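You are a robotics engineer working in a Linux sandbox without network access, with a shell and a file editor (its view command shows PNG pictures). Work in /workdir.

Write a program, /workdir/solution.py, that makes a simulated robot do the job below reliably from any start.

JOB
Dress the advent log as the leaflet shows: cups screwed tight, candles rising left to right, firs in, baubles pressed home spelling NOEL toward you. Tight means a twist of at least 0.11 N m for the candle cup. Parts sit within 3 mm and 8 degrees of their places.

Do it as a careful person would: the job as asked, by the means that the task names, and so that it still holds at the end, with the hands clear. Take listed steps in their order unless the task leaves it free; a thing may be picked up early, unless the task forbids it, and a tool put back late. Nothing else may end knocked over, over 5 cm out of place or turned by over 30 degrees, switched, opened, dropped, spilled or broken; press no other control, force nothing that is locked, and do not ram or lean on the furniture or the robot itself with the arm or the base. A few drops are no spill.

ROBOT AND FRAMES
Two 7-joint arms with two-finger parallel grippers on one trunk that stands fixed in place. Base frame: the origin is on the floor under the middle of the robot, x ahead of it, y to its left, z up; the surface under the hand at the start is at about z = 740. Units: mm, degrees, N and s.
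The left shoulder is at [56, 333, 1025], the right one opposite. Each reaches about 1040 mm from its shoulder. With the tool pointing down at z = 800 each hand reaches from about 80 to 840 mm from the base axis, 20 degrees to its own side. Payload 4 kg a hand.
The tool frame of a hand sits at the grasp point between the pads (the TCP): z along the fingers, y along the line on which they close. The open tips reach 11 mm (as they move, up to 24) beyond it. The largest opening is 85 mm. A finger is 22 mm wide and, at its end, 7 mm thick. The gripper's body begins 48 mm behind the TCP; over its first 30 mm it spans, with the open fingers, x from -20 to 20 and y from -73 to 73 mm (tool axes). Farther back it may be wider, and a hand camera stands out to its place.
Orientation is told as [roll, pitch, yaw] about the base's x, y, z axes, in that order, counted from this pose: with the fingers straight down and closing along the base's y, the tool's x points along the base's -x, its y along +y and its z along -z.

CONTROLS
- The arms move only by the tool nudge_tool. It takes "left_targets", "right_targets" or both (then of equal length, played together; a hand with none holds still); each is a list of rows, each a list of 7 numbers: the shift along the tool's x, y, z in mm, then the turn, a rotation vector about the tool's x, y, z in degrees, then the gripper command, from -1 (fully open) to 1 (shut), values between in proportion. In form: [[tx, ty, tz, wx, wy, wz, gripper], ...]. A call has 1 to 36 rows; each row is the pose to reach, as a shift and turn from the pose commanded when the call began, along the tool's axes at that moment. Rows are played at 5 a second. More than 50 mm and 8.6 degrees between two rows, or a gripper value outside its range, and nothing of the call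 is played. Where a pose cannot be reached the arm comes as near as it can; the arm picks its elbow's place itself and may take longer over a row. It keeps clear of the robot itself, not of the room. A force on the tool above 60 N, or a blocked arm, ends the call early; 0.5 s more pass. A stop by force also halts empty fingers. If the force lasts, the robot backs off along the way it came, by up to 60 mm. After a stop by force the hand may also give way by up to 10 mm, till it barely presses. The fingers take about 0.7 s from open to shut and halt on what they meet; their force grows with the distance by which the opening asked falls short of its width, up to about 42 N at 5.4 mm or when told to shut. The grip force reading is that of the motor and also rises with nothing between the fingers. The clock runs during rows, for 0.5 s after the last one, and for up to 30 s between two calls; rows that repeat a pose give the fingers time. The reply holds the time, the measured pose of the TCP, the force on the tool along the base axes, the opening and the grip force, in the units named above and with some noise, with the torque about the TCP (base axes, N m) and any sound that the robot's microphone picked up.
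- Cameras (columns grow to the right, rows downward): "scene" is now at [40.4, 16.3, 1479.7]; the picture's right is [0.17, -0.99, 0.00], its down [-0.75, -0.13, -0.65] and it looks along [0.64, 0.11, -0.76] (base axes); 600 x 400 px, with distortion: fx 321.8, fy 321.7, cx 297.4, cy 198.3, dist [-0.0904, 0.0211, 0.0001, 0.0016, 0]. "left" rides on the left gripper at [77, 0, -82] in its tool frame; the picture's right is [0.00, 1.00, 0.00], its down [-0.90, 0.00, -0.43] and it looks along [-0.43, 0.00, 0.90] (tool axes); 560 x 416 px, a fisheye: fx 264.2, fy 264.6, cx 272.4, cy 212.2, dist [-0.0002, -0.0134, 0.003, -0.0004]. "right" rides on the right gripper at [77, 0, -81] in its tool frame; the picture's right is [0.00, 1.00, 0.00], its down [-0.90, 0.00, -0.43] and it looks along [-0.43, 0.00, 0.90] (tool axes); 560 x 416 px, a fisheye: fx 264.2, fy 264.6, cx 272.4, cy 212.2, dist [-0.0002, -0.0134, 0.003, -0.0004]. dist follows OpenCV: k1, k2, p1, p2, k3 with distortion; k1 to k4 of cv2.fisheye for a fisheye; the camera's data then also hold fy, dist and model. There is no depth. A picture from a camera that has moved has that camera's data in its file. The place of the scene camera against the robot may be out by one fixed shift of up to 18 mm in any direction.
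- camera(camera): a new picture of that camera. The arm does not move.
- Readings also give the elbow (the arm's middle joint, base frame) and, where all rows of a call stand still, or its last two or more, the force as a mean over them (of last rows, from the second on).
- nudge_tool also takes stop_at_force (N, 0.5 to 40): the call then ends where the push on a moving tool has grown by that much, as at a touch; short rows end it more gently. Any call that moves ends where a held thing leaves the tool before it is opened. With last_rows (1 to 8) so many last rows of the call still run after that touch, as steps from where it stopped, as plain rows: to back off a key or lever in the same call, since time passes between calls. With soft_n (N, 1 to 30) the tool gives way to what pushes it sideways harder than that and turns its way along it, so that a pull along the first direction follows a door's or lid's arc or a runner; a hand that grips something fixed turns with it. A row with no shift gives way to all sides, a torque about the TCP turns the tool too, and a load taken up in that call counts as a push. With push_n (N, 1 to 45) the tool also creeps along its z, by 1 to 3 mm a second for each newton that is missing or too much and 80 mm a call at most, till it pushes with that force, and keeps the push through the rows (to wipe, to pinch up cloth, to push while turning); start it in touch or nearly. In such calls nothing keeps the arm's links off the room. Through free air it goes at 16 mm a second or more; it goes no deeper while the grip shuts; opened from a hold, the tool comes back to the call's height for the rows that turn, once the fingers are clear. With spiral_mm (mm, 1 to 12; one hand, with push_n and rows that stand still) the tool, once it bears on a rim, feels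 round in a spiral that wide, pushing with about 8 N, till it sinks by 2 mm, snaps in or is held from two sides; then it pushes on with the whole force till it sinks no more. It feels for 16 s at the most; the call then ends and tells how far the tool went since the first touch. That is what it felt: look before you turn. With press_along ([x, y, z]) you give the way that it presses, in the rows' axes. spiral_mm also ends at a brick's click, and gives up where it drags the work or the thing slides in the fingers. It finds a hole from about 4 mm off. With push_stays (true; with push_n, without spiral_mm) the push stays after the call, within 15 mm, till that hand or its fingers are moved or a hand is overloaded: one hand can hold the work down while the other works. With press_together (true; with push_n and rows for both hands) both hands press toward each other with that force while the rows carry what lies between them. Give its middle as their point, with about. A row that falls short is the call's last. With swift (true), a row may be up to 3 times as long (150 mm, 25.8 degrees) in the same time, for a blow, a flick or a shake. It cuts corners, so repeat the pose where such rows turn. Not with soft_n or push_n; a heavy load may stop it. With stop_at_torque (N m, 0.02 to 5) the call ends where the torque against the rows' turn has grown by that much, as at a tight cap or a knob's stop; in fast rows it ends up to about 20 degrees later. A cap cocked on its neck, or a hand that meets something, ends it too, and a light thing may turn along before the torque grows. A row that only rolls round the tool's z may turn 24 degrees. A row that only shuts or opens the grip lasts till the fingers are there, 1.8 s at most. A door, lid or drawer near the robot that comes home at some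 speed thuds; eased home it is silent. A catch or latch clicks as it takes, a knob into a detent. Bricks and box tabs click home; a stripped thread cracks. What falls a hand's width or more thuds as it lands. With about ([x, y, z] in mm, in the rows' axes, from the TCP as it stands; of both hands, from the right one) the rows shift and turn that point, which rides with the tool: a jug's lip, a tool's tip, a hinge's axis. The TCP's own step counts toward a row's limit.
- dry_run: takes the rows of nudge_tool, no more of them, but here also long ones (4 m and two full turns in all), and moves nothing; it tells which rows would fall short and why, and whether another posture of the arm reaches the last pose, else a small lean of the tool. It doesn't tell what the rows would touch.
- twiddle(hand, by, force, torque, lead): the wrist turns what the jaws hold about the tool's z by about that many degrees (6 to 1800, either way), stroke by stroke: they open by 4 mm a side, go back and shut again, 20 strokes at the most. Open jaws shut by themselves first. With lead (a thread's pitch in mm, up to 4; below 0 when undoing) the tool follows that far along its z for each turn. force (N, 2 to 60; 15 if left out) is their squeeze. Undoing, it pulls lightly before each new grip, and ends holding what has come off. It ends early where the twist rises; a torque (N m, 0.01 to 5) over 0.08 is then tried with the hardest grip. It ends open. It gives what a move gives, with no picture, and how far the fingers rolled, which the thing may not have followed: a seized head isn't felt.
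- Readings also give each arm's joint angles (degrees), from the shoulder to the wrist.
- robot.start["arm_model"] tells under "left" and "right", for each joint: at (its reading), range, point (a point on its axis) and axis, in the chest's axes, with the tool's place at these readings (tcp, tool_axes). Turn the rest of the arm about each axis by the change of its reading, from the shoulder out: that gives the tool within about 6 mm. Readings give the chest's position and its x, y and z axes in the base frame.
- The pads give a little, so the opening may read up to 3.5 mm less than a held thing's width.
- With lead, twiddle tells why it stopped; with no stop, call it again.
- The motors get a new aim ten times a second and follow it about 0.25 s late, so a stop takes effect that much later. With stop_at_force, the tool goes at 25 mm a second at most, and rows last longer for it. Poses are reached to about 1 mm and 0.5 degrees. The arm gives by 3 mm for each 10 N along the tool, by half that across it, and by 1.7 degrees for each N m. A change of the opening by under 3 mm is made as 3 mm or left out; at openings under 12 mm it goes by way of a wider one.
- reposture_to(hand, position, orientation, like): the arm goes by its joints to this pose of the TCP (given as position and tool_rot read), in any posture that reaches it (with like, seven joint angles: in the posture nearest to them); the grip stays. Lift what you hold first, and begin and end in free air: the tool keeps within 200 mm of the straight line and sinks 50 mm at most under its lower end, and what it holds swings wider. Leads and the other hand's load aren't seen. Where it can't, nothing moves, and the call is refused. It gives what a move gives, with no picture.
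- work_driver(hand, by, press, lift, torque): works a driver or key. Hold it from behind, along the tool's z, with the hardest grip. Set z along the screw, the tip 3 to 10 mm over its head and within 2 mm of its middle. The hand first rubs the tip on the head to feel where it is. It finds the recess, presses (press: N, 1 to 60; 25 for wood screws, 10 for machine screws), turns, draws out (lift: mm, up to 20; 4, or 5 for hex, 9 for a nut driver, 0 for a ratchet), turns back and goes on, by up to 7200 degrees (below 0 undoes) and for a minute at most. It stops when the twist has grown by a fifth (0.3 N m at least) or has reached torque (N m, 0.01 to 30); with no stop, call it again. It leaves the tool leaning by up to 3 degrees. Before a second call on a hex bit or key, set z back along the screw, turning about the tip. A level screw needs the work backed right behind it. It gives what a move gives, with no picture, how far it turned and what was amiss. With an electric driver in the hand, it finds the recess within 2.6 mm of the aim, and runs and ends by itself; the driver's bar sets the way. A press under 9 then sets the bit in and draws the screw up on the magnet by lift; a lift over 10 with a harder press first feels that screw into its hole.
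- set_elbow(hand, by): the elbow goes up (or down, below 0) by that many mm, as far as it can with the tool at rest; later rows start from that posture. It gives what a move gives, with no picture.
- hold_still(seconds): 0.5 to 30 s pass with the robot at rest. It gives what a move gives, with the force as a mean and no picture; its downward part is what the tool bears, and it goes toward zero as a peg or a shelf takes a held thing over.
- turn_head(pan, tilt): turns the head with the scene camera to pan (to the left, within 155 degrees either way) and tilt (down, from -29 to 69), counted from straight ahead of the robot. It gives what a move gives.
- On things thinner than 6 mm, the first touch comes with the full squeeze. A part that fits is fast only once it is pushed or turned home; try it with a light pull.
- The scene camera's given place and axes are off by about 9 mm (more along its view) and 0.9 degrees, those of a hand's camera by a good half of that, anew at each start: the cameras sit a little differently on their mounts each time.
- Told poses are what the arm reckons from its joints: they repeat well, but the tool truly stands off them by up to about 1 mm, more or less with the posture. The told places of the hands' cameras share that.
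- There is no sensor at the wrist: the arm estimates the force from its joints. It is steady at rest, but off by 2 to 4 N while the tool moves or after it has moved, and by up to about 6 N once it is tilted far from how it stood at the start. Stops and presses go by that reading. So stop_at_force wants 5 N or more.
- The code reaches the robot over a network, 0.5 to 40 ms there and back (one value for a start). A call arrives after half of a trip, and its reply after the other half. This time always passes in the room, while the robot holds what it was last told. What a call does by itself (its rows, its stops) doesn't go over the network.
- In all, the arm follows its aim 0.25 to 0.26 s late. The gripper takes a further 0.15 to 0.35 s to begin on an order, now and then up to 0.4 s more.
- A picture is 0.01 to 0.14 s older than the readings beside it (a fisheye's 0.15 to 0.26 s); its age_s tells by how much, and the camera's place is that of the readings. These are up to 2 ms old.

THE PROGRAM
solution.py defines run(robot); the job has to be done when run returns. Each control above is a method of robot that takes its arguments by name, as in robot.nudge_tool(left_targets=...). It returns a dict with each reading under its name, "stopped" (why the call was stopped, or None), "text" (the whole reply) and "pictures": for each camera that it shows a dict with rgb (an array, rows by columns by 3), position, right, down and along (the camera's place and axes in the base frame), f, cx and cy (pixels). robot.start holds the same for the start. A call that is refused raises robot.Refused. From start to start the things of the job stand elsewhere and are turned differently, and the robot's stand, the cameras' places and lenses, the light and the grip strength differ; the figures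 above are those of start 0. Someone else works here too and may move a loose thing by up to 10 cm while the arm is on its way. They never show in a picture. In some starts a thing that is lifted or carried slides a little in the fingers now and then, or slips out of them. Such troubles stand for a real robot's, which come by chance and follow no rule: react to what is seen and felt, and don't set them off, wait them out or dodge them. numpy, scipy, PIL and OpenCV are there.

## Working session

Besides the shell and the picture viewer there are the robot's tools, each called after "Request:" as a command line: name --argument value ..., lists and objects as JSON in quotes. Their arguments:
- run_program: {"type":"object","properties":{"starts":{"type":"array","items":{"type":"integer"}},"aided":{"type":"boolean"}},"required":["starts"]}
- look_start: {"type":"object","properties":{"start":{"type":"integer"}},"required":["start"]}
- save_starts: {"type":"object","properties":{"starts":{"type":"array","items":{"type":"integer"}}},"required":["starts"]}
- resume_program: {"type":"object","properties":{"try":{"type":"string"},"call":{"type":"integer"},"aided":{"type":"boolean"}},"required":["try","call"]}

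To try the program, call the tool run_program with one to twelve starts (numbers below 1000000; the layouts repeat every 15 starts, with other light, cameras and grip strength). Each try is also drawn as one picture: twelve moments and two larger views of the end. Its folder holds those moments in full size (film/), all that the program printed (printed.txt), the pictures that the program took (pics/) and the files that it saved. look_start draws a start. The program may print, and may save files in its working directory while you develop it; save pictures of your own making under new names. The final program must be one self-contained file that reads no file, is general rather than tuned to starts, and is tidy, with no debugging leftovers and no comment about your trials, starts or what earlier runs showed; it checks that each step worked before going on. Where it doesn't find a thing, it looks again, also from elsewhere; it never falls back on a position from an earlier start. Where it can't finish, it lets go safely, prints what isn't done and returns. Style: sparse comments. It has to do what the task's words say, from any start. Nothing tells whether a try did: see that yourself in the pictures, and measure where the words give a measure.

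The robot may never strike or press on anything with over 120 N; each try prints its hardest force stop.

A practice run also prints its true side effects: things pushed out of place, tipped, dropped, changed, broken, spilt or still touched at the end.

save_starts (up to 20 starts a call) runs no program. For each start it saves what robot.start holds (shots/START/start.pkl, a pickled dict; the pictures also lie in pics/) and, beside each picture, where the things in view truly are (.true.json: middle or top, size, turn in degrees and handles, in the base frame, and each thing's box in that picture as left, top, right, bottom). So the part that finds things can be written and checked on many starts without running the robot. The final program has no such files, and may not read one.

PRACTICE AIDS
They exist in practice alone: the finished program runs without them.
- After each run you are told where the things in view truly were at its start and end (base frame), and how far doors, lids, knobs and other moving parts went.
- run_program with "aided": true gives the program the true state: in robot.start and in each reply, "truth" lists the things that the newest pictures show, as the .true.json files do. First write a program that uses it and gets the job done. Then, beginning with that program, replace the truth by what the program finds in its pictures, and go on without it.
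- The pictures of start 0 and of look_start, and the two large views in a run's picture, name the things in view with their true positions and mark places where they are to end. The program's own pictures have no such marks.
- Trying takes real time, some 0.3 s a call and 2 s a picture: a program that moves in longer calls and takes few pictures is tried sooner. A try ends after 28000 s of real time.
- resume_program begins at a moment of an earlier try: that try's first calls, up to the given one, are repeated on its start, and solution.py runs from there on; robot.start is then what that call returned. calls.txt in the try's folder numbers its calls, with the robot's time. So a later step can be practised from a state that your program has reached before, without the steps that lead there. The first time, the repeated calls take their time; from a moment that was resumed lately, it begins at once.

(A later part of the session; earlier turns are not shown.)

```bash
cd /workdir/dev; cat dbg.py ed.py lib.py rp.py holds.py; ls /workdir /workdir/* | head -120
```

```text
# ================================================================ development hooks
import functools, pickle, time, traceback, os
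np.set_printoptions(precision=1, suppress=True, linewidth=200)
NAMES = {'cup': 'candle cup', 'candle': 'advent candle', 'fir': 'flat fir', 'bauble': 'letter bauble', 'log': 'birch log', 'pick rack': 'pick rack'}
DBG = {'n': 0, 'link': None, 'job': None}
def note(*a):
    with open('notes.txt', 'a') as nf: print('[%d %.0fs]' % (DBG['n'], DBG['link'].state['time']), *a, file=nf)
def true_of(name, near):
    ts = [t for t in DBG['link'].state.get('truth') or [] if t['name'] == NAMES[name]]
    return min(ts, key=lambda t: norm(vec(*t['centre'])[:len(near)] - near)) if ts else None
def versus(th):
    c = th.point(th.length / 2); t = true_of(th.name, c)
    if not t: return ''
    return 'err %s tilt %.0f/%d yaw %.0f/%d' % (c - t['centre'], th.tilt, t['tilt'], wrap(azimuth(th.front) + 90), t['yaw'])
_call = Link.call
def call(self, control, **k):
    DBG['link'] = self
    r = _call(self, control, **k); DBG['n'] += 1
    with open('joints.txt', 'a') as jf: jf.write('%d %s %s\n' % (DBG['n'], control, ' '.join(str(vec(*r[h + k2]).round()) for h in ('left', 'right') for k2 in ('_position', '_joint angles', '_wrist_force') if h + k2 in r)))
    extra = [x.strip() for x in r['text'].split('\n') if any(w in x for w in ('heard', 'went since', 'rolled', 'strokes', 'stopped'))]
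    if control in ('twiddle', 'reposture_to') or (extra and not ('changed by as much' in r['text'] and len(extra) == 1)):
        h = k.get('hand') or ('left' if 'left_targets' in k else 'right')
        note('   ', control, k.get('push_n', ''), vec(*r[h + '_position']), '|'.join(x[:95] for x in extra))
    return r
Link.call = call
def hook(cls, name, before=None, after=None):
    f = getattr(cls, name)
    @functools.wraps(f)
    def g(self, *a, **k):
        if before: before(self, *a, **k)
        r = f(self, *a, **k)
        if after: after(self, r, *a, **k)
        return r
    setattr(cls, name, g)
def logerr(b):
    t = true_of(b.name, b.pose[:2]); return '%s err %s' % (b.pose, vec(*(b.pose[:2] - t['centre'][:2]), wrap(b.yaw - t['yaw']))) if t else b.pose
def checkpoint(s, name, *a):
    note('==', name)
    pickle.dump({'mounts': [h.mount for h in s.hands], 'fitted': list(s.table.fitted), 'log': s.table.log and s.table.log.pose, 'n': DBG['n']}, open('ck_%s.pkl' % name.replace(' ', '_'), 'wb'))
hook(Job, 'attempt', lambda s, name, *a: DBG['link'] and checkpoint(s, name))
hook(Hand, 'calibrate', after=lambda s, r, a: note('mount', s.name, np.round(s.mount, 2).tolist(), logerr(s.table.log)))
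hook(Job, 'survey', after=lambda s, r: note('survey', logerr(s.table.log), ' '.join(getattr(t, 'letter', t.name[:3]) + (str(int(t.length)) if t.name == 'candle' else '') + ('*' if t.holder else '') for t in s.table.things)))
hook(Hand, 'grasp', lambda s, th, p, R: note('take', th.name, getattr(th, 'letter', ''), p, round(yaw_of(R)), versus(th), 'm %.2f' % th.match))
def keep(name, **k):
    pickle.dump(k, open('d_%s_%d.pkl' % (name, DBG['n']), 'wb'))
def lite(th):
    return dict(name=th.name, foot=th.foot.copy(), R=th.R.copy(), length=th.length, letter=getattr(th, 'letter', ''), holder=th.holder)
def before_refit(s, views, p, R, hidden):
    keep('refit', thing=lite(s), origins=[v.origin for v in views], axes=[v.axes for v in views], p=p, R=R, hidden=hidden, truth=true_of(s.name, s.point(s.length / 2)))
    DBG['was'] = s.foot.copy(); DBG['wasv'] = versus(s)
for K in (Thing, Bauble):
    hook(K, 'refit', before_refit, lambda s, r, v, *a: note('hold%d' % len(v), DBG['wasv'], '-> foot', s.foot - DBG['was'], versus(s), 'm %.2f c %.2f d %d' % (s.match, s.cover, norm(v[-1].origin - s.foot))))
hook(Hand, 'watch', after=lambda s, r, o: r or note('no watch'))
hook(Job, 'feel_in', lambda s, *a: DBG.update(n0=DBG['n']), lambda s, r, h, seat, *t: note('in' if r else 'NOT IN', '%.1f' % s.proud(h, seat), (h.carried().foot - seat.foot)[:2], 'calls', DBG['n'] - DBG['n0'], logerr(seat.board)))
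hook(Job, 'leave', lambda s, h, seat: note('leave %.1f' % s.proud(h, seat), 'gap', h.gap))
hook(Job, 'plan_drag', after=lambda s, r, route: note('drag', r, len(route), route[r[1] - 1]))
hook(Job, 'release_log', lambda s: note('slid', [h.read('wrist_force') for h in s.hands], [h.gap for h in s.hands]))
hook(Thing, 'read_front', after=lambda s, r, v: note('read', s.label()[1], '%.2f' % r, versus(s)))
_print = print
def print(*a, **k):
    _print(*a, **k)
    if 'file' not in k and DBG['link']: note('!!', *a)
_run = run
def run(robot):
    try: _run(robot)
    except Exception: print('CRASH', ' | '.join(l.strip() for l in traceback.format_exc().split('\n')[-7:])[-600:])
    note('end')
def sub(f,a,b,n=1):
    s=open(f).read(); assert s.count(a)>=1,(f,a); open(f,'w').write(s.replace(a,b,n))
def between(f,a,b,new):
    s=open(f).read(); i=s.index(a); j=s.index(b,i) if b else len(s); open(f,'w').write(s[:i]+new+s[j:])
import glob,os
for _f in sorted(glob.glob('/workdir/dev/p[0-9]_*.py')): exec(compile(open(_f).read(),_f,'exec'))
from dv import *
from tr import *
from rp import *
def RV(run,call):
    P=pic(run,call); return View(P,mounts(run).get(P["hand"],np.zeros(6)))
import glob,json,cv2,re,numpy as np,functools
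@functools.lru_cache(None)
def index(run):
    d=f'/workdir/runs/{run}'
    calls=[int(l.split()[0]) for l in open(d+'/calls.txt') if l.split() and l.split()[-1]=='camera']
    fs=sorted([f for f in glob.glob(d+'/pics/*.png') if '/000_' not in f],key=lambda f:int(f.split('/')[-1].split('_')[0]))
    assert len(calls)>=len(fs),(len(calls),len(fs))
    return dict(zip(calls[len(calls)-len(fs):],fs))
def pfile(run,call): return index(run)[call]
def pic(run,call):
    f=pfile(run,call); P=json.load(open(f[:-4]+'.json')); P={k:(np.array(v) if isinstance(v,list) else v) for k,v in P.items()}
    P['rgb']=cv2.imread(f)[...,::-1]; P['hand']=f[:-4].split('_')[-1]; return P
def mounts(run):
    M={}
    for l in open((glob.glob(f'/workdir/runs/{run}/notes.txt')+[f'/workdir/runs/{run}/printed.txt'])[0]):
        m=re.search(r'mount (\w+) (\[.*?\])',l)
        if m: M[m[1]]=np.array(eval(m[2]))
    return M
@functools.lru_cache(None)
def real(run):
    return {int(l.split()[0]):i+1 for i,l in enumerate(open(f'/workdir/runs/{run}/joints.txt'))}
if __name__=='__main__':
    import sys; from mont import mont
    import argparse
    a=argparse.ArgumentParser(); a.add_argument('run'); a.add_argument('calls',type=int,nargs='*'); a.add_argument('-c',type=int,default=3); a.add_argument('-s',type=float,default=1); a.add_argument('-k',default=None)
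    a=a.parse_args()
    if not a.calls: print(' '.join('%d%s'%(c,f.split('_')[-1][0]) for c,f in index(a.run).items()))
    else: mont([pfile(a.run,c) for c in a.calls],'/workdir/v/a.png',a.c,a.s,True,a.k and list(map(int,a.k.split(','))))
import re,sys,glob,numpy as np
for run in sorted(glob.glob('/workdir/runs/'+sys.argv[1]+'*')):
    first=False; n=0; out=[]
    for l in open(run+'/notes.txt'):
        if ' take ' in l: first=True; what=' '.join(l.split('take ')[1].split('[')[0].split()); tk=l
        m=re.search(r'hold1 err \[(.*?)\] tilt (\d+)/(\d+) yaw (\S+)/(\S+)',l)
        if m and first:
            first=False; n+=1
            e=np.array(m[1].split(),float); e0=np.array(re.search(r'err \[(.*?)\]',tk)[1].split(),float); dy=(float(m[4])-float(m[5])+180)%360-180
            if 'cup' in what: dy=0
            if np.linalg.norm(e)>2.2 or abs(int(m[2])-int(m[3]))>2 or abs(dy)>4: out.append('   %s %s e%s (take %s) tilt %s/%s dyaw %.0f'%(l.split()[0],what,e,e0,m[2],m[3],dy))
        if 'left the tool' in l and '!!' not in l: out.append('   LOST '+l[:90].strip())
    print(run[-11:],n); print('\n'.join(out))
/workdir/solution.py

/workdir:
__pycache__
dev
pics
runs
shots
solution.py
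start0
v

/workdir/__pycache__:
solution.cpython-313.pyc

/workdir/dev:
base0.py
build.sh
c1.py
c10.py
c11.py
c2.py
c3.py
c4.py
c5.py
c6.py
c7.py
c8.py
c9.py
cam0.py
d1.py
dbg.py
dv.py
e1.py
e2.py
e3.py
e4.py
e5.py
e6.py
e7.py
e8.py
ed.py
f1.py
f2.py
f3.py
f4.py
g1.py
g2.py
g3.py
g4.py
g5.py
g6.py
g7.py
holds.py
jl.py
kin0.py
lib.py
mock.py
mont.py
mounts.pkl
old1
p1_geo.py
p2_arm.py
p3_view.py
p4_boards.py
p5_things.py
p6_table.py
p7_hand.py
p8_job.py
rp.py
tr.py

/workdir/pics:

/workdir/runs:
002_start2
003_start0
004_start2
005_start2
006_start10
006_start2
007_start0
008_start0
009_start16
009_start19
009_start20
009_start28
010_start16
010_start19
010_start20
010_start28
011_start16
011_start20
012_start31
012_start32
012_start33
012_start34
012_start35
012_start37
013_start35
014_start0
015_start45
015_start46
015_start47
015_start48
015_start49
015_start50
015_start52
015_start53
016_start48

/workdir/shots:
0
1
10
11
12
13
14
2
```

View /workdir/start0/pics/000_scene.png

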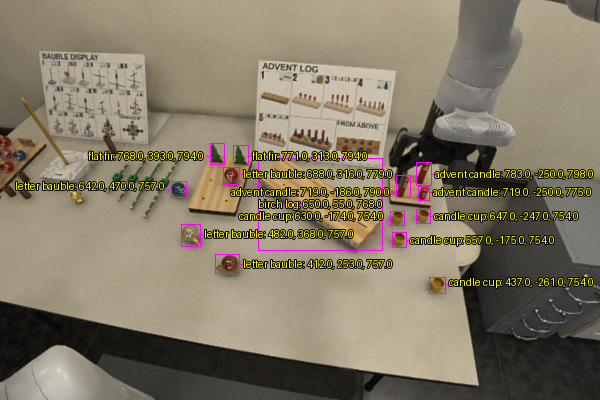

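```bash
cd /workdir; ls runs/015_start50 runs/015_start50/film | head -60; cat shots/0/pics/000_scene.true.json | head -c 3000; cat dev/tr.py dev/dv.py dev/mont.py dev/c7.py dev/f2.py dev/g3.py dev/g4.py dev/g5.py dev/g7.py dev/jl.py
```

```text
runs/015_start50:
calls.txt
ck_bauble_E.pkl
ck_bauble_L.pkl
ck_bauble_N.pkl
ck_bauble_O.pkl
ck_candle_1.pkl
ck_candle_2.pkl
ck_candle_3.pkl
ck_candle_4.pkl
ck_cup_1.pkl
ck_cup_2.pkl
ck_cup_3.pkl
ck_cup_4.pkl
ck_fir_1.pkl
ck_fir_2.pkl
ck_looking_at_the_log.pkl
ck_placing_the_log.pkl
d_refit_213.pkl
d_refit_259.pkl
d_refit_282.pkl
d_refit_304.pkl
d_refit_330.pkl
d_refit_360.pkl
d_refit_387.pkl
d_refit_417.pkl
d_refit_448.pkl
d_refit_479.pkl
d_refit_502.pkl
d_refit_504.pkl
d_refit_513.pkl
d_refit_515.pkl
d_refit_556.pkl
d_refit_573.pkl
d_refit_575.pkl
d_refit_586.pkl
d_refit_588.pkl
d_refit_632.pkl
d_refit_651.pkl
d_refit_653.pkl
d_refit_664.pkl
d_refit_666.pkl
d_refit_741.pkl
d_refit_758.pkl
d_refit_760.pkl
film
film.png
joints.txt
notes.txt
pics
printed.txt
solution.py

runs/015_start50/film:
00_0s.png
01_41s.png
02_98s.png
03_144s.png
04_208s.png
05_338s.png
{"time_s": 0.0, "things": [{"name": "birch log", "centre": [650.0, 55.0, 768.0], "size": [360.0, 114.0, 56.0], "yaw": -123.0, "tilt": 0, "foot_top_z": [740.0, 796.0], "box": [258, 158, 382, 250]}, {"name": "advent candle", "centre": [719.0, -250.0, 775.0], "size": [22.0, 22.0, 62.0], "yaw": -90.0, "tilt": 0, "foot_top_z": [744.0, 806.0], "box": [418, 186, 429, 200]}, {"name": "advent candle", "centre": [783.0, -186.0, 783.0], "size": [22.0, 22.0, 77.0], "yaw": -90.0, "tilt": 0, "foot_top_z": [744.0, 821.0]}, {"name": "advent candle", "centre": [719.0, -186.0, 790.0], "size": [22.0, 22.0, 92.0], "yaw": -90.0, "tilt": 0, "foot_top_z": [744.0, 836.0], "box": [396, 175, 410, 197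]}, {"name": "advent candle", "centre": [783.0, -250.0, 798.0], "size": [22.0, 22.0, 107.0], "yaw": -90.0, "tilt": 0, "foot_top_z": [744.0, 851.0], "box": [416, 162, 431, 185]}, {"name": "flat fir", "centre": [768.0, 393.0, 794.0], "size": [48.0, 4.0, 92.0], "yaw": -88.0, "tilt": 0, "foot_top_z": [748.0, 840.0], "box": [210, 143, 224, 164]}, {"name": "flat fir", "centre": [771.0, 313.0, 794.0], "size": [48.0, 4.0, 92.0], "yaw": -88.0, "tilt": 0, "foot_top_z": [748.0, 840.0], "box": [233, 145, 248, 165]}, {"name": "candle cup", "centre": [557.0, -175.0, 754.0], "size": [30.0, 30.0, 28.0], "yaw": -95.0, "tilt": 0, "foot_top_z": [740.0, 768.0], "box": [392, 232, 406, 247]}, {"name": "letter bauble", "centre": [688.0, 316.0, 779.0], "size": [45.0, 45.0, 67.0], "yaw": -88.0, "tilt": 0, "foot_top_z": [746.0, 813.0], "box": [223, 167, 239, 184]}, {"name": "candle cup", "centre": [437.0, -261.0, 754.0], "size": [30.0, 30.0, 28.0], "yaw": 57.0, "tilt": 0, "foot_top_z": [740.0, 768.0], "box": [429, 277, 445, 293]}, {"name": "letter bauble", "centre": [482.0, 368.0, 757.0], "size": [45.0, 45.0, 67.0], "yaw": -128.0, "tilt": 62, "foot_top_z": [722.0, 793.0], "box": [181, 224, 200, 246]}, {"name": "candle cup", "centre": [630.0, -174.0, 754.0], "size": [30.0, 30.0, 28.0], "yaw": -52.0, "tilt": 0, "foot_top_z": [740.0, 768.0], "box": [390, 211, 404, 225]}, {"name": "letter bauble", "centre": [642.0, 470.0, 757.0], "size": [45.0, 45.0, 67.0], "yaw": 6.0, "tilt": 62, "foot_top_z": [722.0, 793.0], "box": [171, 181, 186, 197]}, {"name": "candle cup", "centre": [647.0, -247.0, 754.0], "size": [30.0, 30.0, 28.0], "yaw": 112.0, "tilt": 0, "foot_top_z": [740.0, 768.0], "box": [416, 209, 430, 223]}, {"name": "letter bauble", "centre": [412.0, 253.0, 757.0], "size": [45.0, 45.0, 67.0], "yaw": 101.0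, "tilt": 62, "foot_top_z": [722.0, 793.0], "box": [215, 254, 239, 273]}]}import json,pickle,numpy as np
def truth(n):
    T={}
    for c in ('scene','left','right'):
        for t in json.load(open(f'/workdir/shots/{n%15}/pics/000_{c}.true.json'))['things']: T[(t['name'],tuple(t['centre']))]=t
    return list(T.values())
def of(T,name): return [t for t in T if t['name']==name]
import pickle,cv2,numpy as np
def D(n,run='010'): return pickle.load(open(f'/workdir/runs/{run}_start{n}/data.pkl','rb'))
def sheet(ims,out='/workdir/v/a.png',cols=4,scale=1,names=None):
    L=[]
    for i,im in enumerate(ims):
        im=np.clip(im,0,255).astype(np.uint8)
        if im.ndim==2: im=np.dstack([im]*3)
        im=cv2.resize(np.ascontiguousarray(im[...,::-1]),None,fx=scale,fy=scale,interpolation=cv2.INTER_AREA if scale<1 else cv2.INTER_CUBIC)
        if names: cv2.putText(im,str(names[i]),(3,14),0,0.5,(0,255,255),1)
        L.append(im)
    H=max(i.shape[0] for i in L);W=max(i.shape[1] for i in L)
    L=[cv2.copyMakeBorder(i,0,H-i.shape[0],0,W-i.shape[1],0) for i in L]
    while len(L)%cols: L.append(np.zeros_like(L[0]))
    cv2.imwrite(out,np.vstack([np.hstack(L[j:j+cols]) for j in range(0,len(L),cols)]))
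import sys,cv2,numpy as np
def mont(files,out,cols=3,scale=1.0,rot=True,crop=None):
    ims=[]
    for f in files:
        im=cv2.imread(f)
        if crop: im=im[crop[1]:crop[3],crop[0]:crop[2]]
        if rot: im=cv2.rotate(im,cv2.ROTATE_180)
        im=cv2.resize(im,None,fx=scale,fy=scale,interpolation=cv2.INTER_CUBIC)
        cv2.putText(im,f.split('/')[-1][:-4],(4,16),0,0.55,(0,255,255),1)
        ims.append(im)
    H=max(i.shape[0] for i in ims);W=max(i.shape[1] for i in ims)
    ims=[cv2.copyMakeBorder(i,0,H-i.shape[0],0,W-i.shape[1],0) for i in ims]
    while len(ims)%cols: ims.append(np.zeros_like(ims[0]))
    cv2.imwrite(out,np.vstack([np.hstack(ims[j:j+cols]) for j in range(0,len(ims),cols)]))
if __name__=='__main__':
    import argparse
    a=argparse.ArgumentParser(); a.add_argument('f',nargs='+'); a.add_argument('-o',default='/workdir/v/a.png'); a.add_argument('-c',type=int,default=3); a.add_argument('-s',type=float,default=1); a.add_argument('-n',action='store_true'); a.add_argument('-k',default=None)
    a=a.parse_args(); mont(a.f,a.o,a.c,a.s,not a.n,a.k and list(map(int,a.k.split(','))))
from lib import *
from c6 import VW
import time
np.set_printoptions(precision=1,suppress=True,linewidth=170)
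rng=np.random.default_rng(0)
def overlay(V,th,z=3,pad=25):
    px=V.project(th.body()); lo=np.clip(px.min(0)-pad,0,V.size).astype(int); hi=np.clip(px.max(0)+pad,0,V.size).astype(int)
    im=np.ascontiguousarray(np.clip(np.exp(V.logs[lo[1]:hi[1],lo[0]:hi[0]])*190,0,255).astype(np.uint8))
    z=min(z,300/max(im.shape[:2])); im=cv2.resize(im,None,fx=z,fy=z,interpolation=cv2.INTER_CUBIC)
    for s in th.solids()+([th.sphere()] if isinstance(th,Bauble) else []):
        h=cv2.convexHull(np.round((((V.project(s)-lo+.5)*z-.5)*16)).astype(np.int32)); cv2.polylines(im,[h],True,(0,255,255),1,cv2.LINE_AA,4)
    return im[::-1,::-1]
if __name__=='__main__':
  ims=[]
  for n in (16,19,20,28):
    d=D(n); T=d['T']; t0=time.time()
    for i in (0,1):
        c=vec(*of(T,'candle cup')[i]['centre']); V=VW(n,f'cup{i}')
        th=Cup(at_height(c+rng.normal(0,4,3),740)).fit([V]); print(n,'cup',(th.foot-c)[:2],'%.2f %.2f'%(th.match,th.cover),end='; ')
    if n in(16,28): ims.append(overlay(V,th))
    for t in of(T,'flat fir'):
        c=vec(*t['centre']); vs=[VW(n,'fir'),VW(n,'rack')]
        th=Fir(at_height(c+rng.normal(0,3,3),748),turn([0,0,t['yaw']-90+3])); th.pieces=Fir.crown; th.fit(vs,turns=(0,0,5)); print('fir',(th.foot-c)[:2],round(wrap(azimuth(th.front)-t['yaw']+90),1),'%.2f %.2f'%(th.match,th.cover),end='; ')
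    if n in(16,28): ims.append(overlay(vs[0],th))
    print()
    vs=[VW(n,'crack'),VW(n,'crack2')]; C=of(T,'advent candle')
    cs=[Candle(at_height(vec(*t['centre'])+rng.normal(0,2,3),744),None,t['size'][2],12) for t in C]
    for _ in range(2):
      for th in cs: th.fit(vs,(5,5,0),hidden=[o.solids() for o in cs if o is not th])
    for th,t in zip(cs,C): print('   candle',(th.foot-t['centre'])[:2],'%.2f %.2f'%(th.match,th.cover),end='')
    if n in(16,28): ims.append(overlay(vs[1],cs[2]))
    print()
    for i,t in enumerate(of(T,'letter bauble')):
        tl=t['tilt']; pin=heading(t['yaw']+(180 if tl>90 else 0))*np.sin(np.radians(tl))-UP*np.cos(np.radians(tl)); c=vec(*t['centre'])-11*pin
        vs=[VW(n,k) for k in d if k.startswith(f'bau{i}')]
        th=Bauble(at_height(c+rng.normal(0,2,3),790.5 if tl<5 else 762.5),'N'); cir=[th.circle(v) for v in vs]; th.fit_ball(vs)
        print('   ball',th.middle-c,*['%s %.2f'%(x-c,s) for x,s in cir],end='')
        if tl>5:
            th.find_pin(vs); print(' tilt',tl,round(th.tilt,1),'az',round(wrap(azimuth(-th.axis)-azimuth(pin)),1),'%.2f %.2f'%(th.match,th.cover),end='')
        print()
        if n in(16,28): ims+=[overlay(v,th) for v in vs]
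    print('  t',round(time.time()-t0,1))
  sheet(ims,cols=7,scale=0.9)
from lib import *
from c7 import overlay
np.set_printoptions(precision=1,suppress=True,linewidth=200)
def toolpose(P):
    S=json.load(open('/workdir/start0/pics/000_%s.json'%P['hand'])); st=pickle.load(open('/workdir/shots/0/start.pkl','rb'))
    R0=Rotation.from_euler('xyz',st[P['hand']+'_tool_rot'],degrees=True).as_matrix()@DOWNWARD; p0=np.array(st[P['hand']+'_position'])
    A0=np.array([S['right'],S['down'],S['along']])@R0; c0=(S['position']-p0)@R0
    R=np.array([P['right'],P['down'],P['along']]).T@A0
    u,_,v=np.linalg.svd(R); R=u@v
    return P['position']-R@c0,R
if __name__=='__main__':
  ims=[]
  for run,rows in (('011_start16',[(239,107),(262,92),(286,77),(309,62),(442,'N'),(466,'O'),(474,'O'),(548,'E'),(556,'E'),(621,'L'),(628,'L'),(720,'L'),(726,'L')]),('011_start20',[(445,107),(470,92),(493,77),(517,62),(630,'N'),(655,'O'),(671,'O'),(713,'E'),(775,'E'),(782,'E'),(820,'L'),(835,'L')])):
    L={int(re.match(r'\[(\d+)',l)[1]):l.strip() for l in open(f'/workdir/runs/{run}/printed.txt') if ' hold ' in l}
    for c,k in rows:
        V=RV(run,c); p,R=toolpose(V.picture); yaw=float(re.search(r'yaw (\S+)/',L[c])[1]); F=turn([0,0,yaw-90])
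        th=Bauble(p+7*R[:,2],k,F) if isinstance(k,str) else Candle(p-(k-15)*UP,F,k)
        m0=th.point(th.length/2); th.refit([V],p,R,[]); r=th.read_front([V])
        print(run[-2:],c,k,'moved',m0-th.point(th.length/2),'tilt %.1f'%th.tilt,'m %.2f c %.2f'%(th.match,th.cover),'round %.2f'%getattr(th,'roundness',0),'read %.2f %.0f'%(r,wrap(azimuth(th.front)+90)),'|',L[c].split('hold')[1])
        ims.append(overlay(V,th,pad=10))
  sheet(ims,cols=9,scale=0.62)
from f2 import *
import sys
def load(run,c):
    d=pickle.load(open(f'/workdir/runs/{run}/d_refit_{c}.pkl','rb')); t=d['thing']
    cs=[k for k in sorted(index(run)) if k<=real(run)[c]][-len(d['origins']):]
    Vs=[RV(run,k) for k in cs]
    for V,o,a in zip(Vs,d['origins'],d['axes']): V.origin,V.axes=o,a
    th={'cup':lambda:Cup(t['foot'],t['R']),'candle':lambda:Candle(t['foot'],t['R'],t['length']),'fir':lambda:Fir(t['foot'],t['R']),'bauble':lambda:Bauble(t['foot'],t['letter'],t['R'])}[t['name']]()
    th.foot=t['foot'].copy(); th.holder='hand'
    return d,th,Vs
if __name__=='__main__':
    ims=[]
    for a in sys.argv[1:]:
        run,c=a.split(':'); d,th,Vs=load(run,int(c))
        ims+=[overlay(V,th,z=5,pad=22) for V in Vs]
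    sheet(ims,cols=6,scale=0.8)
from g3 import *
def cases(pat,name):
    for f in sorted(glob.glob(f'/workdir/runs/{pat}*/d_refit_*.pkl')):
        run=f.split('/')[-2]; c=int(f.split('_')[-1][:-4]); d=pickle.load(open(f,'rb'))
        if d['thing']['name']==name and len(d['origins'])==1 and d['truth']: yield (run,c,*load(run,c))
if __name__=='__main__':
  E=[]
  for run,c,d,th,Vs in cases('015','bauble'):
    R=d['R']; t=d['truth']
    if t['tilt']>2: continue
    true=vec(*t['centre'])+UP*(44.5-34); e0=(th.middle-true)@R
    s=th.copy().fit_ball(Vs,(5,.4,5),R); e=(s.middle-true)@R; E.append(e)
    if norm(e)>2 or norm(e0)>2: print(run[-2:],c,th.letter,'lean %.0f'%angle_between(R[:,2],-UP),'before',e0,'after',e,'round %.2f'%s.roundness)
  print(len(E),np.median(E,0),np.std(E,0))
from g4 import *
for name in ('bauble','cup','candle'):
  E=[]
  for run,c,d,th,Vs in cases('015',name):
    R=d['R']; t=d['truth']
    if t['tilt']>2: continue
    true=vec(*t['centre'])+UP*(10.5 if name=='bauble' else 0); e0=(th.middle-true)@R
    if name=='bauble': s=th.copy().fit_ball(Vs,(.01,1,8),R)
    else: s=th.copy().fit(Vs,(0,1,8),(0,0,0),R,d['p'],d['hidden'])
    row=[*((s.middle-th.middle)@R)[1:],e0[2]]
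    if name=='candle':
        s2=th.copy().fit(Vs,(0,1,8),(0,8,0),R,d['p'],d['hidden']); row+=[((s2.middle-th.middle)@R)[2],rotvec_of(th.R.T@s2.R)[1],th.length]
    E.append(row)
    if abs(row[1])>2 or abs(row[2])>2 or name=='candle': print(run[-2:],c,vec(*row),end=' ; ')
  print('\n',name,len(E),np.median(E,0),np.std(E,0))
from f2 import *
run='015_start50'
cs=[k for k in sorted(index(run)) if k<=429][-4:]; print(cs)
for pair in (cs[:2],cs[2:]):
  Vs=[RV(run,k) for k in pair]
cs=[k for k in sorted(index(run)) if k<=429][-2:]
Vs=[RV(run,k) for k in cs]
tb=Table(); tb.read(Vs); print(tb.pick_rack.pose,[t.name for t in tb.things])
rack=tb.pick_rack
for flip in (0,180):
    b=PickRack(*rack.pose[:2],rack.yaw+flip); print(b.snap(Vs,20.),b.pose,[len(b.pairs(v,8)) for v in Vs])
ims=[]
for V in Vs:
    im=np.ascontiguousarray(V.picture['rgb']).copy()
    for p in V.marks(): cv2.circle(im,tuple(p.round().astype(int)),4,(255,0,255),1)
    for p in V.project(rack.place(rack.marks)): cv2.circle(im,tuple(p.round().astype(int)),2,(0,255,255),1)
    ims.append(im[::-1,::-1])
sheet(ims,cols=2,scale=1.1)
import sys,re
run,a,b,h=sys.argv[1],int(sys.argv[2]),int(sys.argv[3]),3*(sys.argv[4]=='r')
for l in open(f'/workdir/runs/{run}/joints.txt'):
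    v=re.findall(r'\[(.*?)\]',l); f=lambda s:' '.join(str(int(float(x))) for x in s.split())
    if a<=int(l.split()[0])<=b and 'camera' not in l and len(v)>5: print(l.split()[0],l.split()[1][:3],f(v[h]),'|',f(v[h+1]),'|',f(v[h+2]))
```

```bash
cd /workdir; cut -c1-190 runs/015_start50/notes.txt | head -230
```

```text
[18 41s] mount left [1.56, 0.26, 3.18, -0.18, 0.13, -0.28] [702.6 -82.2 103.7] err [ 0.6  0.8 -0.3]
[31 71s] mount right [-0.25, 2.09, -2.38, -0.3, 0.07, 0.17] [702.6 -82.5 103.5] err [ 0.6  0.5 -0.5]
[33 82s] == placing the log
[35 82s] survey [702.6 -82.5 103.5] err [ 0.6  0.5 -0.5] can92* can62* can77* can107* fir* fir* N* O E L cup cup cup cup
[40 96s] take bauble L [489.2 121.7 769.5] -72 err [ 1.2 -0.   0.3] tilt 62/62 yaw 108/108 m 0.88
[55 133s] take cup  [ 545.  -292.5  767.5] -30 err [0.  0.5 0. ] tilt 0/0 yaw -90/-106 m 0.98
[69 168s] take cup  [ 551.2 -185.4  767.5] -30 err [0.2 0.6 0. ] tilt 0/0 yaw -90/163 m 0.98
[82 200s]     reposture_to  [ 370.2 -380.1 1090. ] 
[82 200s] drag ((((99.0, 30.0), 100, 8), ((-99.0, 30.0), 100, -8)), 16) 28 [546.6 -82.5 187.5]
[99 231s]     nudge_tool  [501.3 -50.7 810.3] stopped in row 21 (right hand): the held thing left the tool; the commanded pose is now the mea
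[99 231s] slid [array([ 2.1,  0. , -0.1]), array([ 1.1, -2.2, -0.8])] [5.7, 0.0]
[108 247s] survey [596.  -94.5 136.8] err [ 1.  -0.5 -0.2] can92* can62* can77* can107* fir* fir* N* O E L cup cup cup cup
[108 247s] drag ((((99.0, 30.0), 0, -8), ((-99.0, 30.0), 120, -8)), 10) 22 [512.  -94.5 187.5]
[123 286s]     nudge_tool  [ 422.  -109.7  810.4] stopped in row 16 (right hand): the held thing left the tool; the commanded pose is now the mea
[123 286s] slid [array([ 3.2,  1.8, -1.8]), array([0.8, 0.5, 0.9])] [5.7, 0.0]
[132 305s] survey [ 534.7 -112.   162.5] err [1.7 0.  0.5] can92* can62* can77* can107* fir* fir* N* O E L cup cup cup cup
[132 305s] drag ((((99.0, 30.0), 0, -8), ((-99.0, 30.0), 120, -8)), 5) 17 [ 510.7 -100.   187.5]
[147 343s] slid [array([ 3.1,  3.6, -0.9]), array([ 1.1, -6.2,  0.8])] [5.7, 5.2]
[156 362s] survey [ 519.3 -103.   182.8] err [ 2.3 -0.  -0.2] can92* can62* can77* can107* fir* fir* N* O E L cup cup cup cup
[156 362s] drag ((((-99.0, 30.0), 0, -8), ((99.0, 30.0), 40, -8)), 15) 15 [483.3 -79.  270. ]
[172 403s] slid [array([ 3.4,  0.4, -1.9]), array([-2.8, -2.1, -0.9])] [5.7, 5.7]
[181 420s] survey [482.3 -79.6 269.9] err [ 2.3 -2.6  0.9] can92* can62* can77* can107* fir* fir* N* O E L cup cup cup cup
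[181 420s] == looking at the log
[188 442s] mount left [0.06, 0.15, 3.09, -0.25, 0.4, -0.4] [480.9 -76.3 -90.7] err [0.9 0.7 0.3]
[197 467s] mount right [-1.49, 2.63, -2.62, -0.16, 0.27, 0.05] [480.4 -76.8 -90.9] err [0.4 0.2 0.1]
[199 476s] == cup 1
[201 476s] survey [480.4 -76.8 -90.9] err [0.4 0.2 0.1] can92* can62* can77* can107* fir* fir* N* O E L cup cup cup cup
[205 488s] take cup  [ 368.  -383.9  767.5] -30 err [0.  0.1 0. ] tilt 0/0 yaw -90/164 m 0.98
[213 499s] hold1 err [-0.3  0.4  0.1] tilt 0/0 yaw -90/164 -> foot [-1.2  1.1  2.8] err [-1.7  1.3  2.9] tilt 1/0 yaw -90/164 m 0.99 c 0.89 d 133
[215 502s] in -0.2 [-0.2  0.2] calls 2 [480.  -76.8 -90.9] err [-0.   0.2  0.1]
[216 568s]     twiddle  [512.1  21.8 813.2] fingers rolled: 1020.0|strokes: 6
[217 592s]     twiddle  [511.6  21.4 812.9] fingers rolled: 42.0|strokes: 2|stopped: the twist at the wrist rose to the torque asked for
[219 595s] == cup 2
[223 602s] survey [480.  -76.8 -90.9] err [-0.   0.2  0.1] can92* can62* can77* can107* fir* fir* N* O E L cup cup cup
[227 615s] take cup  [ 422.9 -326.3  767.5] -30 err [0.9 0.7 0. ] tilt 0/0 yaw -90/60 m 0.97
[232 622s]     nudge_tool  [ 423.3 -326.6  802.5] stopped in row 1 (right hand): the held thing left the tool; the commanded pose is now the meas
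[232 622s] !! cup 2: the right arm was stopped: stopped in row 1 (right hand): the held thing left the tool; the commanded pose is now the measured one
[238 635s] survey [480.  -76.8 -90.9] err [-0.   0.2  0.1] can92* can62* can77* can107* fir* fir* N* O E L cup cup cup
[241 648s] !! cup 2: the cup is no longer where it was seen
[247 660s] survey [480.  -76.8 -90.9] err [-0.   0.2  0.1] can92* can62* can77* can107* fir* fir* N* O E L cup cup cup
[251 674s] take cup  [ 445.4 -403.3  767.5] -30 err [0.4 0.7 0. ] tilt 0/0 yaw -90/-106 m 0.97
[259 685s] hold1 err [0.4 0.  0.3] tilt 0/0 yaw -90/-106 -> foot [-5.   2.7  5.8] err [-4.1  2.4  6.1] tilt 2/0 yaw -90/-106 m 0.99 c 0.81 d 128
[262 689s] in -0.1 [-0.  -0.1] calls 3 [480.3 -76.8 -90.9] err [0.3 0.2 0.1]
[263 754s]     twiddle  [510.3 -45.1 814.4] fingers rolled: 1030.0|strokes: 6
[264 777s]     twiddle  [511.  -44.8 814.9] fingers rolled: 41.0|strokes: 2|stopped: the twist at the wrist rose to the torque asked for
[266 780s] == cup 3
[270 787s] survey [480.3 -76.8 -90.9] err [0.3 0.2 0.1] can92* can62* can77* can107* fir* fir* N* O E L cup cup
[274 800s] take cup  [ 514.  -338.2  767.5] -30 err [1.  0.8 0. ] tilt 0/0 yaw -90/57 m 0.97
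[282 811s] hold1 err [ 0.6 -0.2  0.2] tilt 0/0 yaw -90/58 -> foot [-6.2  3.6  6.1] err [-4.9  3.   6.3] tilt 3/0 yaw -90/58 m 1.00 c 0.80 d 127
[284 814s] in -0.1 [ 0.  -0.1] calls 2 [480.7 -77.  -90.9] err [ 0.7 -0.   0.1]
[285 882s]     twiddle  [ 510.2 -110.3  813.6] fingers rolled: 1030.0|strokes: 6
[286 906s]     twiddle  [ 510.3 -110.2  813.6] fingers rolled: 32.0|strokes: 2|stopped: the twist at the wrist rose to the torque asked for
[288 909s] == cup 4
[292 915s] survey [480.7 -77.  -90.9] err [ 0.7 -0.   0.1] can92* can62* can77* can107* N* O E L cup
[296 929s] take cup  [ 606.6 -352.9  767.5] -30 err [0.6 0.1 0. ] tilt 0/0 yaw -90/-103 m 0.97
[304 939s] hold1 err [-0.3  0.4 -0.2] tilt 0/1 yaw -90/-103 -> foot [-4.9  3.   5.5] err [-4.8  3.2  5.3] tilt 2/1 yaw -90/-103 m 1.00 c 0.82 d 128
[306 942s] in 0.1 [ 0.2 -0.6] calls 2 [480.7 -76.6 -90.9] err [-0.3  0.4  0.1]
[307 1008s]     twiddle  [ 509.8 -176.4  813.9] fingers rolled: 1030.0|strokes: 6
[308 1031s]     twiddle  [ 510.  -176.7  814.3] fingers rolled: 43.0|strokes: 3|stopped: the twist at the wrist rose to the torque asked for
[310 1034s] == candle 4
[313 1038s] survey [480.7 -76.6 -90.9] err [-0.3  0.4  0.1] can92* can62* can77* can107* fir* fir* N* O E L
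[320 1062s] take candle  [ 771.4 -389.8  836. ] 10 err [ 1.4  0.2 -0.5] tilt 0/0 yaw -80/-80 m 0.95
[330 1081s] hold1 err [ 1.2 -0.  -0.4] tilt 0/0 yaw -91/-91 -> foot [0.7 0.  3.2] err [-2.6  0.2  2.6] tilt 5/0 yaw -91/-91 m 0.98 c 0.76 d 173
[330 1081s] read 4 0.84 err [ 1.2 -0.  -0.4] tilt 0/0 yaw -90/-91
[333 1086s] in 0.1 [ 0.1 -0.2] calls 3 [481.2 -76.8 -90.8] err [0.2 0.2 0.2]
[334 1087s] leave 0.1 gap 22.1
[336 1091s] == candle 3
[341 1102s] survey [481.2 -76.8 -90.8] err [0.2 0.2 0.2] can92* can62* can77* fir* fir* N* O E L
[348 1125s] take candle  [ 697.1 -338.2  821. ] 11 err [ 1.1 -0.2  0. ] tilt 0/0 yaw -79/-80 m 0.95
[360 1146s] hold1 err [ 0.2 -0.3 -0.3] tilt 0/0 yaw -91/-92 -> foot [-0.2 -0.1  2.4] err [-3.  -0.2  2. ] tilt 4/0 yaw -91/-92 m 0.99 c 0.74 d 162
[360 1146s] read 3 0.83 err [ 0.2 -0.3 -0.3] tilt 0/0 yaw -91/-92
[362 1150s] in -0.1 [ 0.1 -0.3] calls 2 [480.9 -76.8 -90.8] err [-0.1  0.2  0.2]
[363 1152s] leave -0.1 gap 22.1
[365 1156s] == candle 2
[370 1167s] survey [480.9 -76.8 -90.8] err [-0.1  0.2  0.2] can62* can77* fir* fir* N* O E L
[377 1190s] take candle  [ 759.9 -327.   806. ] 10 err [ 0.9 -0.  -0.5] tilt 0/0 yaw -80/-80 m 0.95
[387 1210s] hold1 err [ 0.9  0.1 -0.6] tilt 0/0 yaw -91/-91 -> foot [ 0.4 -0.1  3.1] err [-3.2  0.1  2.2] tilt 7/0 yaw -91/-91 m 0.99 c 0.71 d 150
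[387 1210s] read 2 0.83 err [ 0.9  0.1 -0.6] tilt 0/0 yaw -93/-91
[391 1216s] in -0.1 [-0.4 -0.5] calls 4 [481.2 -76.6 -90.8] err [0.2 0.4 0.2]
[392 1217s] leave -0.2 gap 22.1
[394 1221s] == candle 1
[399 1232s] survey [481.2 -76.6 -90.8] err [0.2 0.4 0.2] can62* fir* fir* N* O E L
[406 1256s] take candle  [ 708.1 -401.2  791. ] 9 err [ 1.1 -0.2  0. ] tilt 0/0 yaw -81/-80 m 0.95
[417 1276s] hold1 err [ 0.8 -0.4  0.2] tilt 0/0 yaw -91/-81 -> foot [-1.1  0.   1.9] err [-2.3 -0.3  2. ] tilt 4/0 yaw -91/-81 m 0.93 c 0.70 d 139
[417 1276s] read 1 0.75 err [ 0.8 -0.4  0.2] tilt 0/0 yaw -81/-81
[421 1282s] in 0.0 [0.1 0.1] calls 4 [481.  -76.9 -90.9] err [0.  0.1 0.1]
[422 1283s] leave 0.0 gap 21.6
[424 1287s] == fir 2
[429 1298s] survey [481.  -76.9 -90.9] err [0.  0.1 0.1] N* O E L
[429 1298s] !! fir 2: a fir is not in sight
[431 1298s] survey [481.  -76.9 -90.9] err [0.  0.1 0.1] fir* fir* N* O E L
[439 1325s] take fir  [751.4 250.9 820. ] -90 err [-0.6 -0.1  0. ] tilt 0/0 yaw -90/-91 m 0.99
[448 1340s] hold1 err [ 0.2  0.  -0.3] tilt 0/0 yaw 89/89 -> foot [0.7 0.6 0. ] err [ 0.6  1.  -0.3] tilt 1/0 yaw 90/89 m 0.00 c 0.00 d 168
[452 1345s] in 0.2 [ 0.2 -0. ] calls 4 [480.5 -76.2 -90.9] err [-0.5  0.8  0.1]
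[454 1349s] leave -7.3 gap 3.9
[456 1352s] == fir 1
[460 1361s] survey [480.5 -76.2 -90.9] err [-0.5  0.8  0.1] fir* N* O E L
[468 1385s] take fir  [750.  170.8 820. ] -91 err [-1.  -0.2 -0. ] tilt 0/0 yaw -91/-91 m 0.99
[479 1399s] hold1 err [-0.5  0.4 -0.2] tilt 0/0 yaw -91/-91 -> foot [0. 0. 0.] err [-0.5  0.4 -0.2] tilt 0/0 yaw -91/-91 m 0.00 c 0.00 d 168
[481 1402s] in -0.0 [-0.2 -0.7] calls 2 [480.5 -76.2 -90.9] err [-0.5  0.8  0.1]
[483 1406s] leave -7.1 gap 3.9
[485 1409s] == bauble N
[488 1412s] survey [480.5 -76.2 -90.9] err [-0.5  0.8  0.1] N* O E L
[491 1426s] read N 0.76 err [2.  0.2 0.5] tilt 0/0 yaw -91/-91
[493 1428s] read N 0.74 err [ 0.8 -0.2  0.5] tilt 0/0 yaw -91/-91
[494 1429s] take bauble N [666.2 176.8 797. ] -1 err [ 0.8 -0.2  0.5] tilt 0/0 yaw -91/-91 m 0.00
[502 1440s] hold1 err [0.5 0.6 0.4] tilt 0/0 yaw -91/-91 -> foot [-15.5   0.1   3.7] err [-2.8  0.4  1.7] tilt 21/0 yaw -91/-91 m 0.97 c 0.52 d 126
[504 1443s] hold2 err [ 0.5 -0.4  0.4] tilt 0/0 yaw -91/-91 -> foot [-3.1 -0.3  1. ] err [ 0.3 -0.7  1.2] tilt 5/0 yaw -91/-91 m 0.85 c 0.45 d 286
[505 1446s] read N 0.70 err [ 0.3 -0.7  1.2] tilt 5/0 yaw -91/-91
[509 1451s] NOT IN 14.8 [-0.7  0.5] calls 4 [481.8 -76.9 -90.7] err [0.8 0.1 0.3]
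[513 1456s] hold1 err [ 0.  -0.1  1.1] tilt 0/5 yaw -91/-91 -> foot [-0.9  0.7 -1.6] err [ 1.2  0.2 -0.6] tilt 4/5 yaw -91/-91 m 0.92 c 0.46 d 136
[515 1458s] hold2 err [ 0.  -0.1  1.1] tilt 0/5 yaw -91/-91 -> foot [ 2.   0.5 -1.2] err [ 1.2  0.2 -0.2] tilt 1/5 yaw -91/-91 m 0.88 c 0.41 d 290
[516 1461s] read N 0.69 err [ 1.2  0.2 -0.2] tilt 1/5 yaw -92/-91
[533 1482s]     nudge_tool 10 [449.2  22.4 821.5] heard: snap
[533 1482s] in -0.6 [0.9 0. ] calls 17 [481.6 -77.1 -90.7] err [ 0.6 -0.1  0.3]
[533 1482s] leave -0.6 gap 44.5
[535 1485s] == bauble O
[540 1496s] survey [481.6 -77.1 -90.7] err [ 0.6 -0.1  0.3] O E L
[545 1506s] take bauble O [474.2 299.  768.6] -85 err [1.1 0.1 0.3] tilt 62/62 yaw 95/94 m 0.96
[556 1523s] hold1 err [0.1 0.  0.1] tilt 0/1 yaw -89/-90 -> foot [ 0.7 -2.9  1.1] err [ 0.7 -2.   1.1] tilt 1/1 yaw -89/-90 m 0.89 c 0.44 d 130
[558 1526s] in 0.1 [ 0.  -0.1] calls 2 [670.1 212.2 -90.6] err [1.1 0.2 0.4]
[558 1526s] leave 0.1 gap 44.5
[562 1533s] read O 0.78 err [ 0.6 -0.3  0.5] tilt 0/0 yaw -90/-90
[564 1536s] read O 0.77 err [0.5 0.3 0.6] tilt 0/0 yaw -89/-90
[565 1537s] take bauble O [593.  247.6 797.1] 17 err [0.5 0.3 0.6] tilt 0/0 yaw -89/-90 m 0.96
[573 1549s] hold1 err [ 0.1 -0.1  0.7] tilt 0/0 yaw -91/-91 -> foot [-4.6 -1.9  0.5] err [-1.3 -1.   1. ] tilt 6/0 yaw -91/-91 m 0.94 c 0.45 d 135
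[575 1552s] hold2 err [ 0.1 -0.1  0.7] tilt 0/0 yaw -91/-91 -> foot [-1.5 -1.2  0.1] err [-0.2 -0.8  0.8] tilt 2/0 yaw -91/-91 m 0.89 c 0.43 d 288
[576 1555s] read O 0.77 err [-0.2 -0.8  0.8] tilt 2/0 yaw -91/-91
[582 1562s] NOT IN 14.6 [0.2 0.2] calls 6 [481.2 -77.2 -90.7] err [ 0.2 -0.2  0.3]
[586 1567s] hold1 err [-0.  -1.   0.4] tilt 0/2 yaw -91/-91 -> foot [-2.8  0.4  0.7] err [-1.9 -1.   1. ] tilt 2/2 yaw -91/-91 m 0.94 c 0.43 d 135
[588 1570s] hold2 err [-0.   0.   0.4] tilt 0/2 yaw -91/-91 -> foot [ 0.7  1.3 -2.5] err [ 3.2  1.1 -2.2] tilt 4/2 yaw -91/-91 m 0.91 c 0.47 d 291
[589 1572s] read O 0.54 err [ 3.2  1.1 -2.2] tilt 4/2 yaw -95/-91
[593 1579s] in 3.8 [0.  0.9] calls 4 [481.8 -76.9 -90.7] err [0.8 0.1 0.3]
[594 1580s]     nudge_tool 20 [447.6 -44.4 821.8] heard: snap
[594 1580s] leave -1.8 gap 44.7
[596 1584s] == bauble E
[601 1595s] survey [481.8 -76.9 -90.7] err [0.8 0.1 0.3] E L
[608 1606s] take bauble E [619.3 310.9 769.4] -78 err [ 0.7 -0.3 -0.4] tilt 91/91 yaw -48/128 m 0.76
[624 1634s] take bauble E [468.6 295.2 768.9] 91 err [ 0.8 -0.   0.7] tilt 62/62 yaw -89/-93 m 0.89
[632 1646s] hold1 err [0.1 0.2 1. ] tilt 0/1 yaw -90/-92 -> foot [ 0.3 -4.1  0. ] err [ 0.4 -0.6  0.9] tilt 6/1 yaw -90/-92 m 0.92 c 0.63 d 130
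[636 1651s] in 0.9 [0.4 0.5] calls 4 [670.  212.5 -90.6] err [1.  0.5 0.4]
[636 1651s] leave 0.9 gap 44.7
[640 1658s] read E 0.71 err [1.2 0.4 0.5] tilt 0/0 yaw -93/-92
[642 1660s] read E 0.72 err [1.8 0.4 0.5] tilt 0/0 yaw -92/-92
[643 1661s] take bauble E [594.2 248.5 797. ] -2 err [1.8 0.4 0.5] tilt 0/0 yaw -92/-92 m 0.89
[651 1673s] hold1 err [ 1.6 -0.   0.3] tilt 0/0 yaw -91/-90 -> foot [-15.8   0.2   2.9] err [-2.1  0.2  0.9] tilt 21/0 yaw -91/-90 m 0.97 c 0.51 d 126
[653 1676s] hold2 err [ 1.6 -0.   0.3] tilt 0/0 yaw -91/-90 -> foot [-3.  -0.1  0.1] err [1.  0.1 0.3] tilt 4/0 yaw -91/-90 m 0.86 c 0.45 d 289
[654 1679s] read E 0.71 err [1.  0.1 0.3] tilt 4/0 yaw -91/-90
[660 1686s] NOT IN 13.8 [0.3 0.3] calls 6 [481.2 -77.3 -90.6] err [ 0.2 -0.3  0.4]
[664 1690s] hold1 err [ 0.5  0.4 -0.3] tilt 0/4 yaw -91/-90 -> foot [-1.4  0.2  0. ] err [ 0.3  0.3 -0.2] tilt 2/4 yaw -91/-90 m 0.93 c 0.48 d 135
[666 1693s] hold2 err [ 0.5  0.4 -0.3] tilt 0/4 yaw -91/-90 -> foot [0.1 0.1 0.1] err [ 0.7  0.3 -0.2] tilt 1/4 yaw -91/-90 m 0.89 c 0.45 d 290
[667 1696s] read E 0.69 err [ 0.7  0.3 -0.2] tilt 1/4 yaw -91/-90
[696 1729s] in 0.5 [-0.7 -0.3] calls 29 [481.4 -76.8 -90.7] err [0.4 0.2 0.3]
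[697 1731s]     nudge_tool 20 [ 448.9 -109.7  822. ] heard: snap
[697 1731s] leave -0.3 gap 44.5
[699 1734s] == bauble L
[704 1746s] survey [481.4 -76.8 -90.7] err [0.4 0.2 0.3] L
[710 1759s] take bauble L [400.6 355.8 768.6] 91 err [0.8 0.6 0.3] tilt 62/62 yaw -89/-88 m 0.94
[714 1765s]     nudge_tool  [400.8 355.8 794.4] stopped in row 3 (left hand): the held thing left the tool; the commanded pose is now the measu
[714 1765s] !! bauble L: the bauble did not come up: stopped in row 3 (left hand): the held thing left the tool; the commanded pose is now the measured one
[718 1775s]     reposture_to  [424.5 339.5 976.2] 
[724 1789s]     reposture_to  [ 369.8  379.9 1090. ] 
[727 1790s] survey [481.4 -76.8 -90.7] err [0.4 0.2 0.3] L
[733 1803s] take bauble L [425.9 337.7 768.6] 92 err [0.4 0.5 0.3] tilt 62/62 yaw -89/-66 m 0.96
[741 1815s] hold1 err [-0.3  0.7  0.6] tilt 0/1 yaw -91/-79 -> foot [ 0.5 -4.   0.6] err [ 0.2 -0.2  1. ] tilt 5/1 yaw -91/-79 m 0.91 c 0.63 d 130
[743 1818s] in 0.9 [ 0.3 -0.6] calls 2 [670.2 212.7 -90.7] err [1.2 0.7 0.3]
[743 1818s] leave 0.9 gap 44.7
[747 1825s] read L 0.57 err [ 1.4 -0.1  0.5] tilt 0/0 yaw -80/-79
[749 1827s] read L 0.63 err [ 0.9 -0.2  0.5] tilt 0/0 yaw -79/-79
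[750 1828s] take bauble L [593.3 247.3 797. ] 11 err [ 0.9 -0.2  0.5] tilt 0/0 yaw -79/-79 m 0.96
[758 1840s] hold1 err [ 0.7 -0.1  0.2] tilt 0/0 yaw -91/-91 -> foot [-13.9   0.3   2.8] err [-2.4  0.   1.1] tilt 19/0 yaw -91/-91 m 0.92 c 0.49 d 127
[760 1842s] hold2 err [-0.3 -0.1  0.2] tilt 0/0 yaw -91/-91 -> foot [-1.3  0.3 -2.2] err [ 2.9 -0.2 -2.3] tilt 8/0 yaw -91/-91 m 0.88 c 0.48 d 290
[761 1845s] read L 0.50 err [ 2.9 -0.2 -3.3] tilt 8/0 yaw -92/-91
[763 1849s] in 4.0 [ 0.  -0.1] calls 2 [481.5 -76.8 -90.7] err [0.5 0.2 0.3]
[764 1851s]     nudge_tool 20 [ 445.7 -175.4  821.7] heard: snap
[764 1851s] leave -2.7 gap 44.7
[771 1872s]     reposture_to  [ 368.8  380.8 1089.3] 
[773 1872s] survey [481.5 -76.8 -90.7] err [0.5 0.2 0.3] 
[773 1872s] end
```

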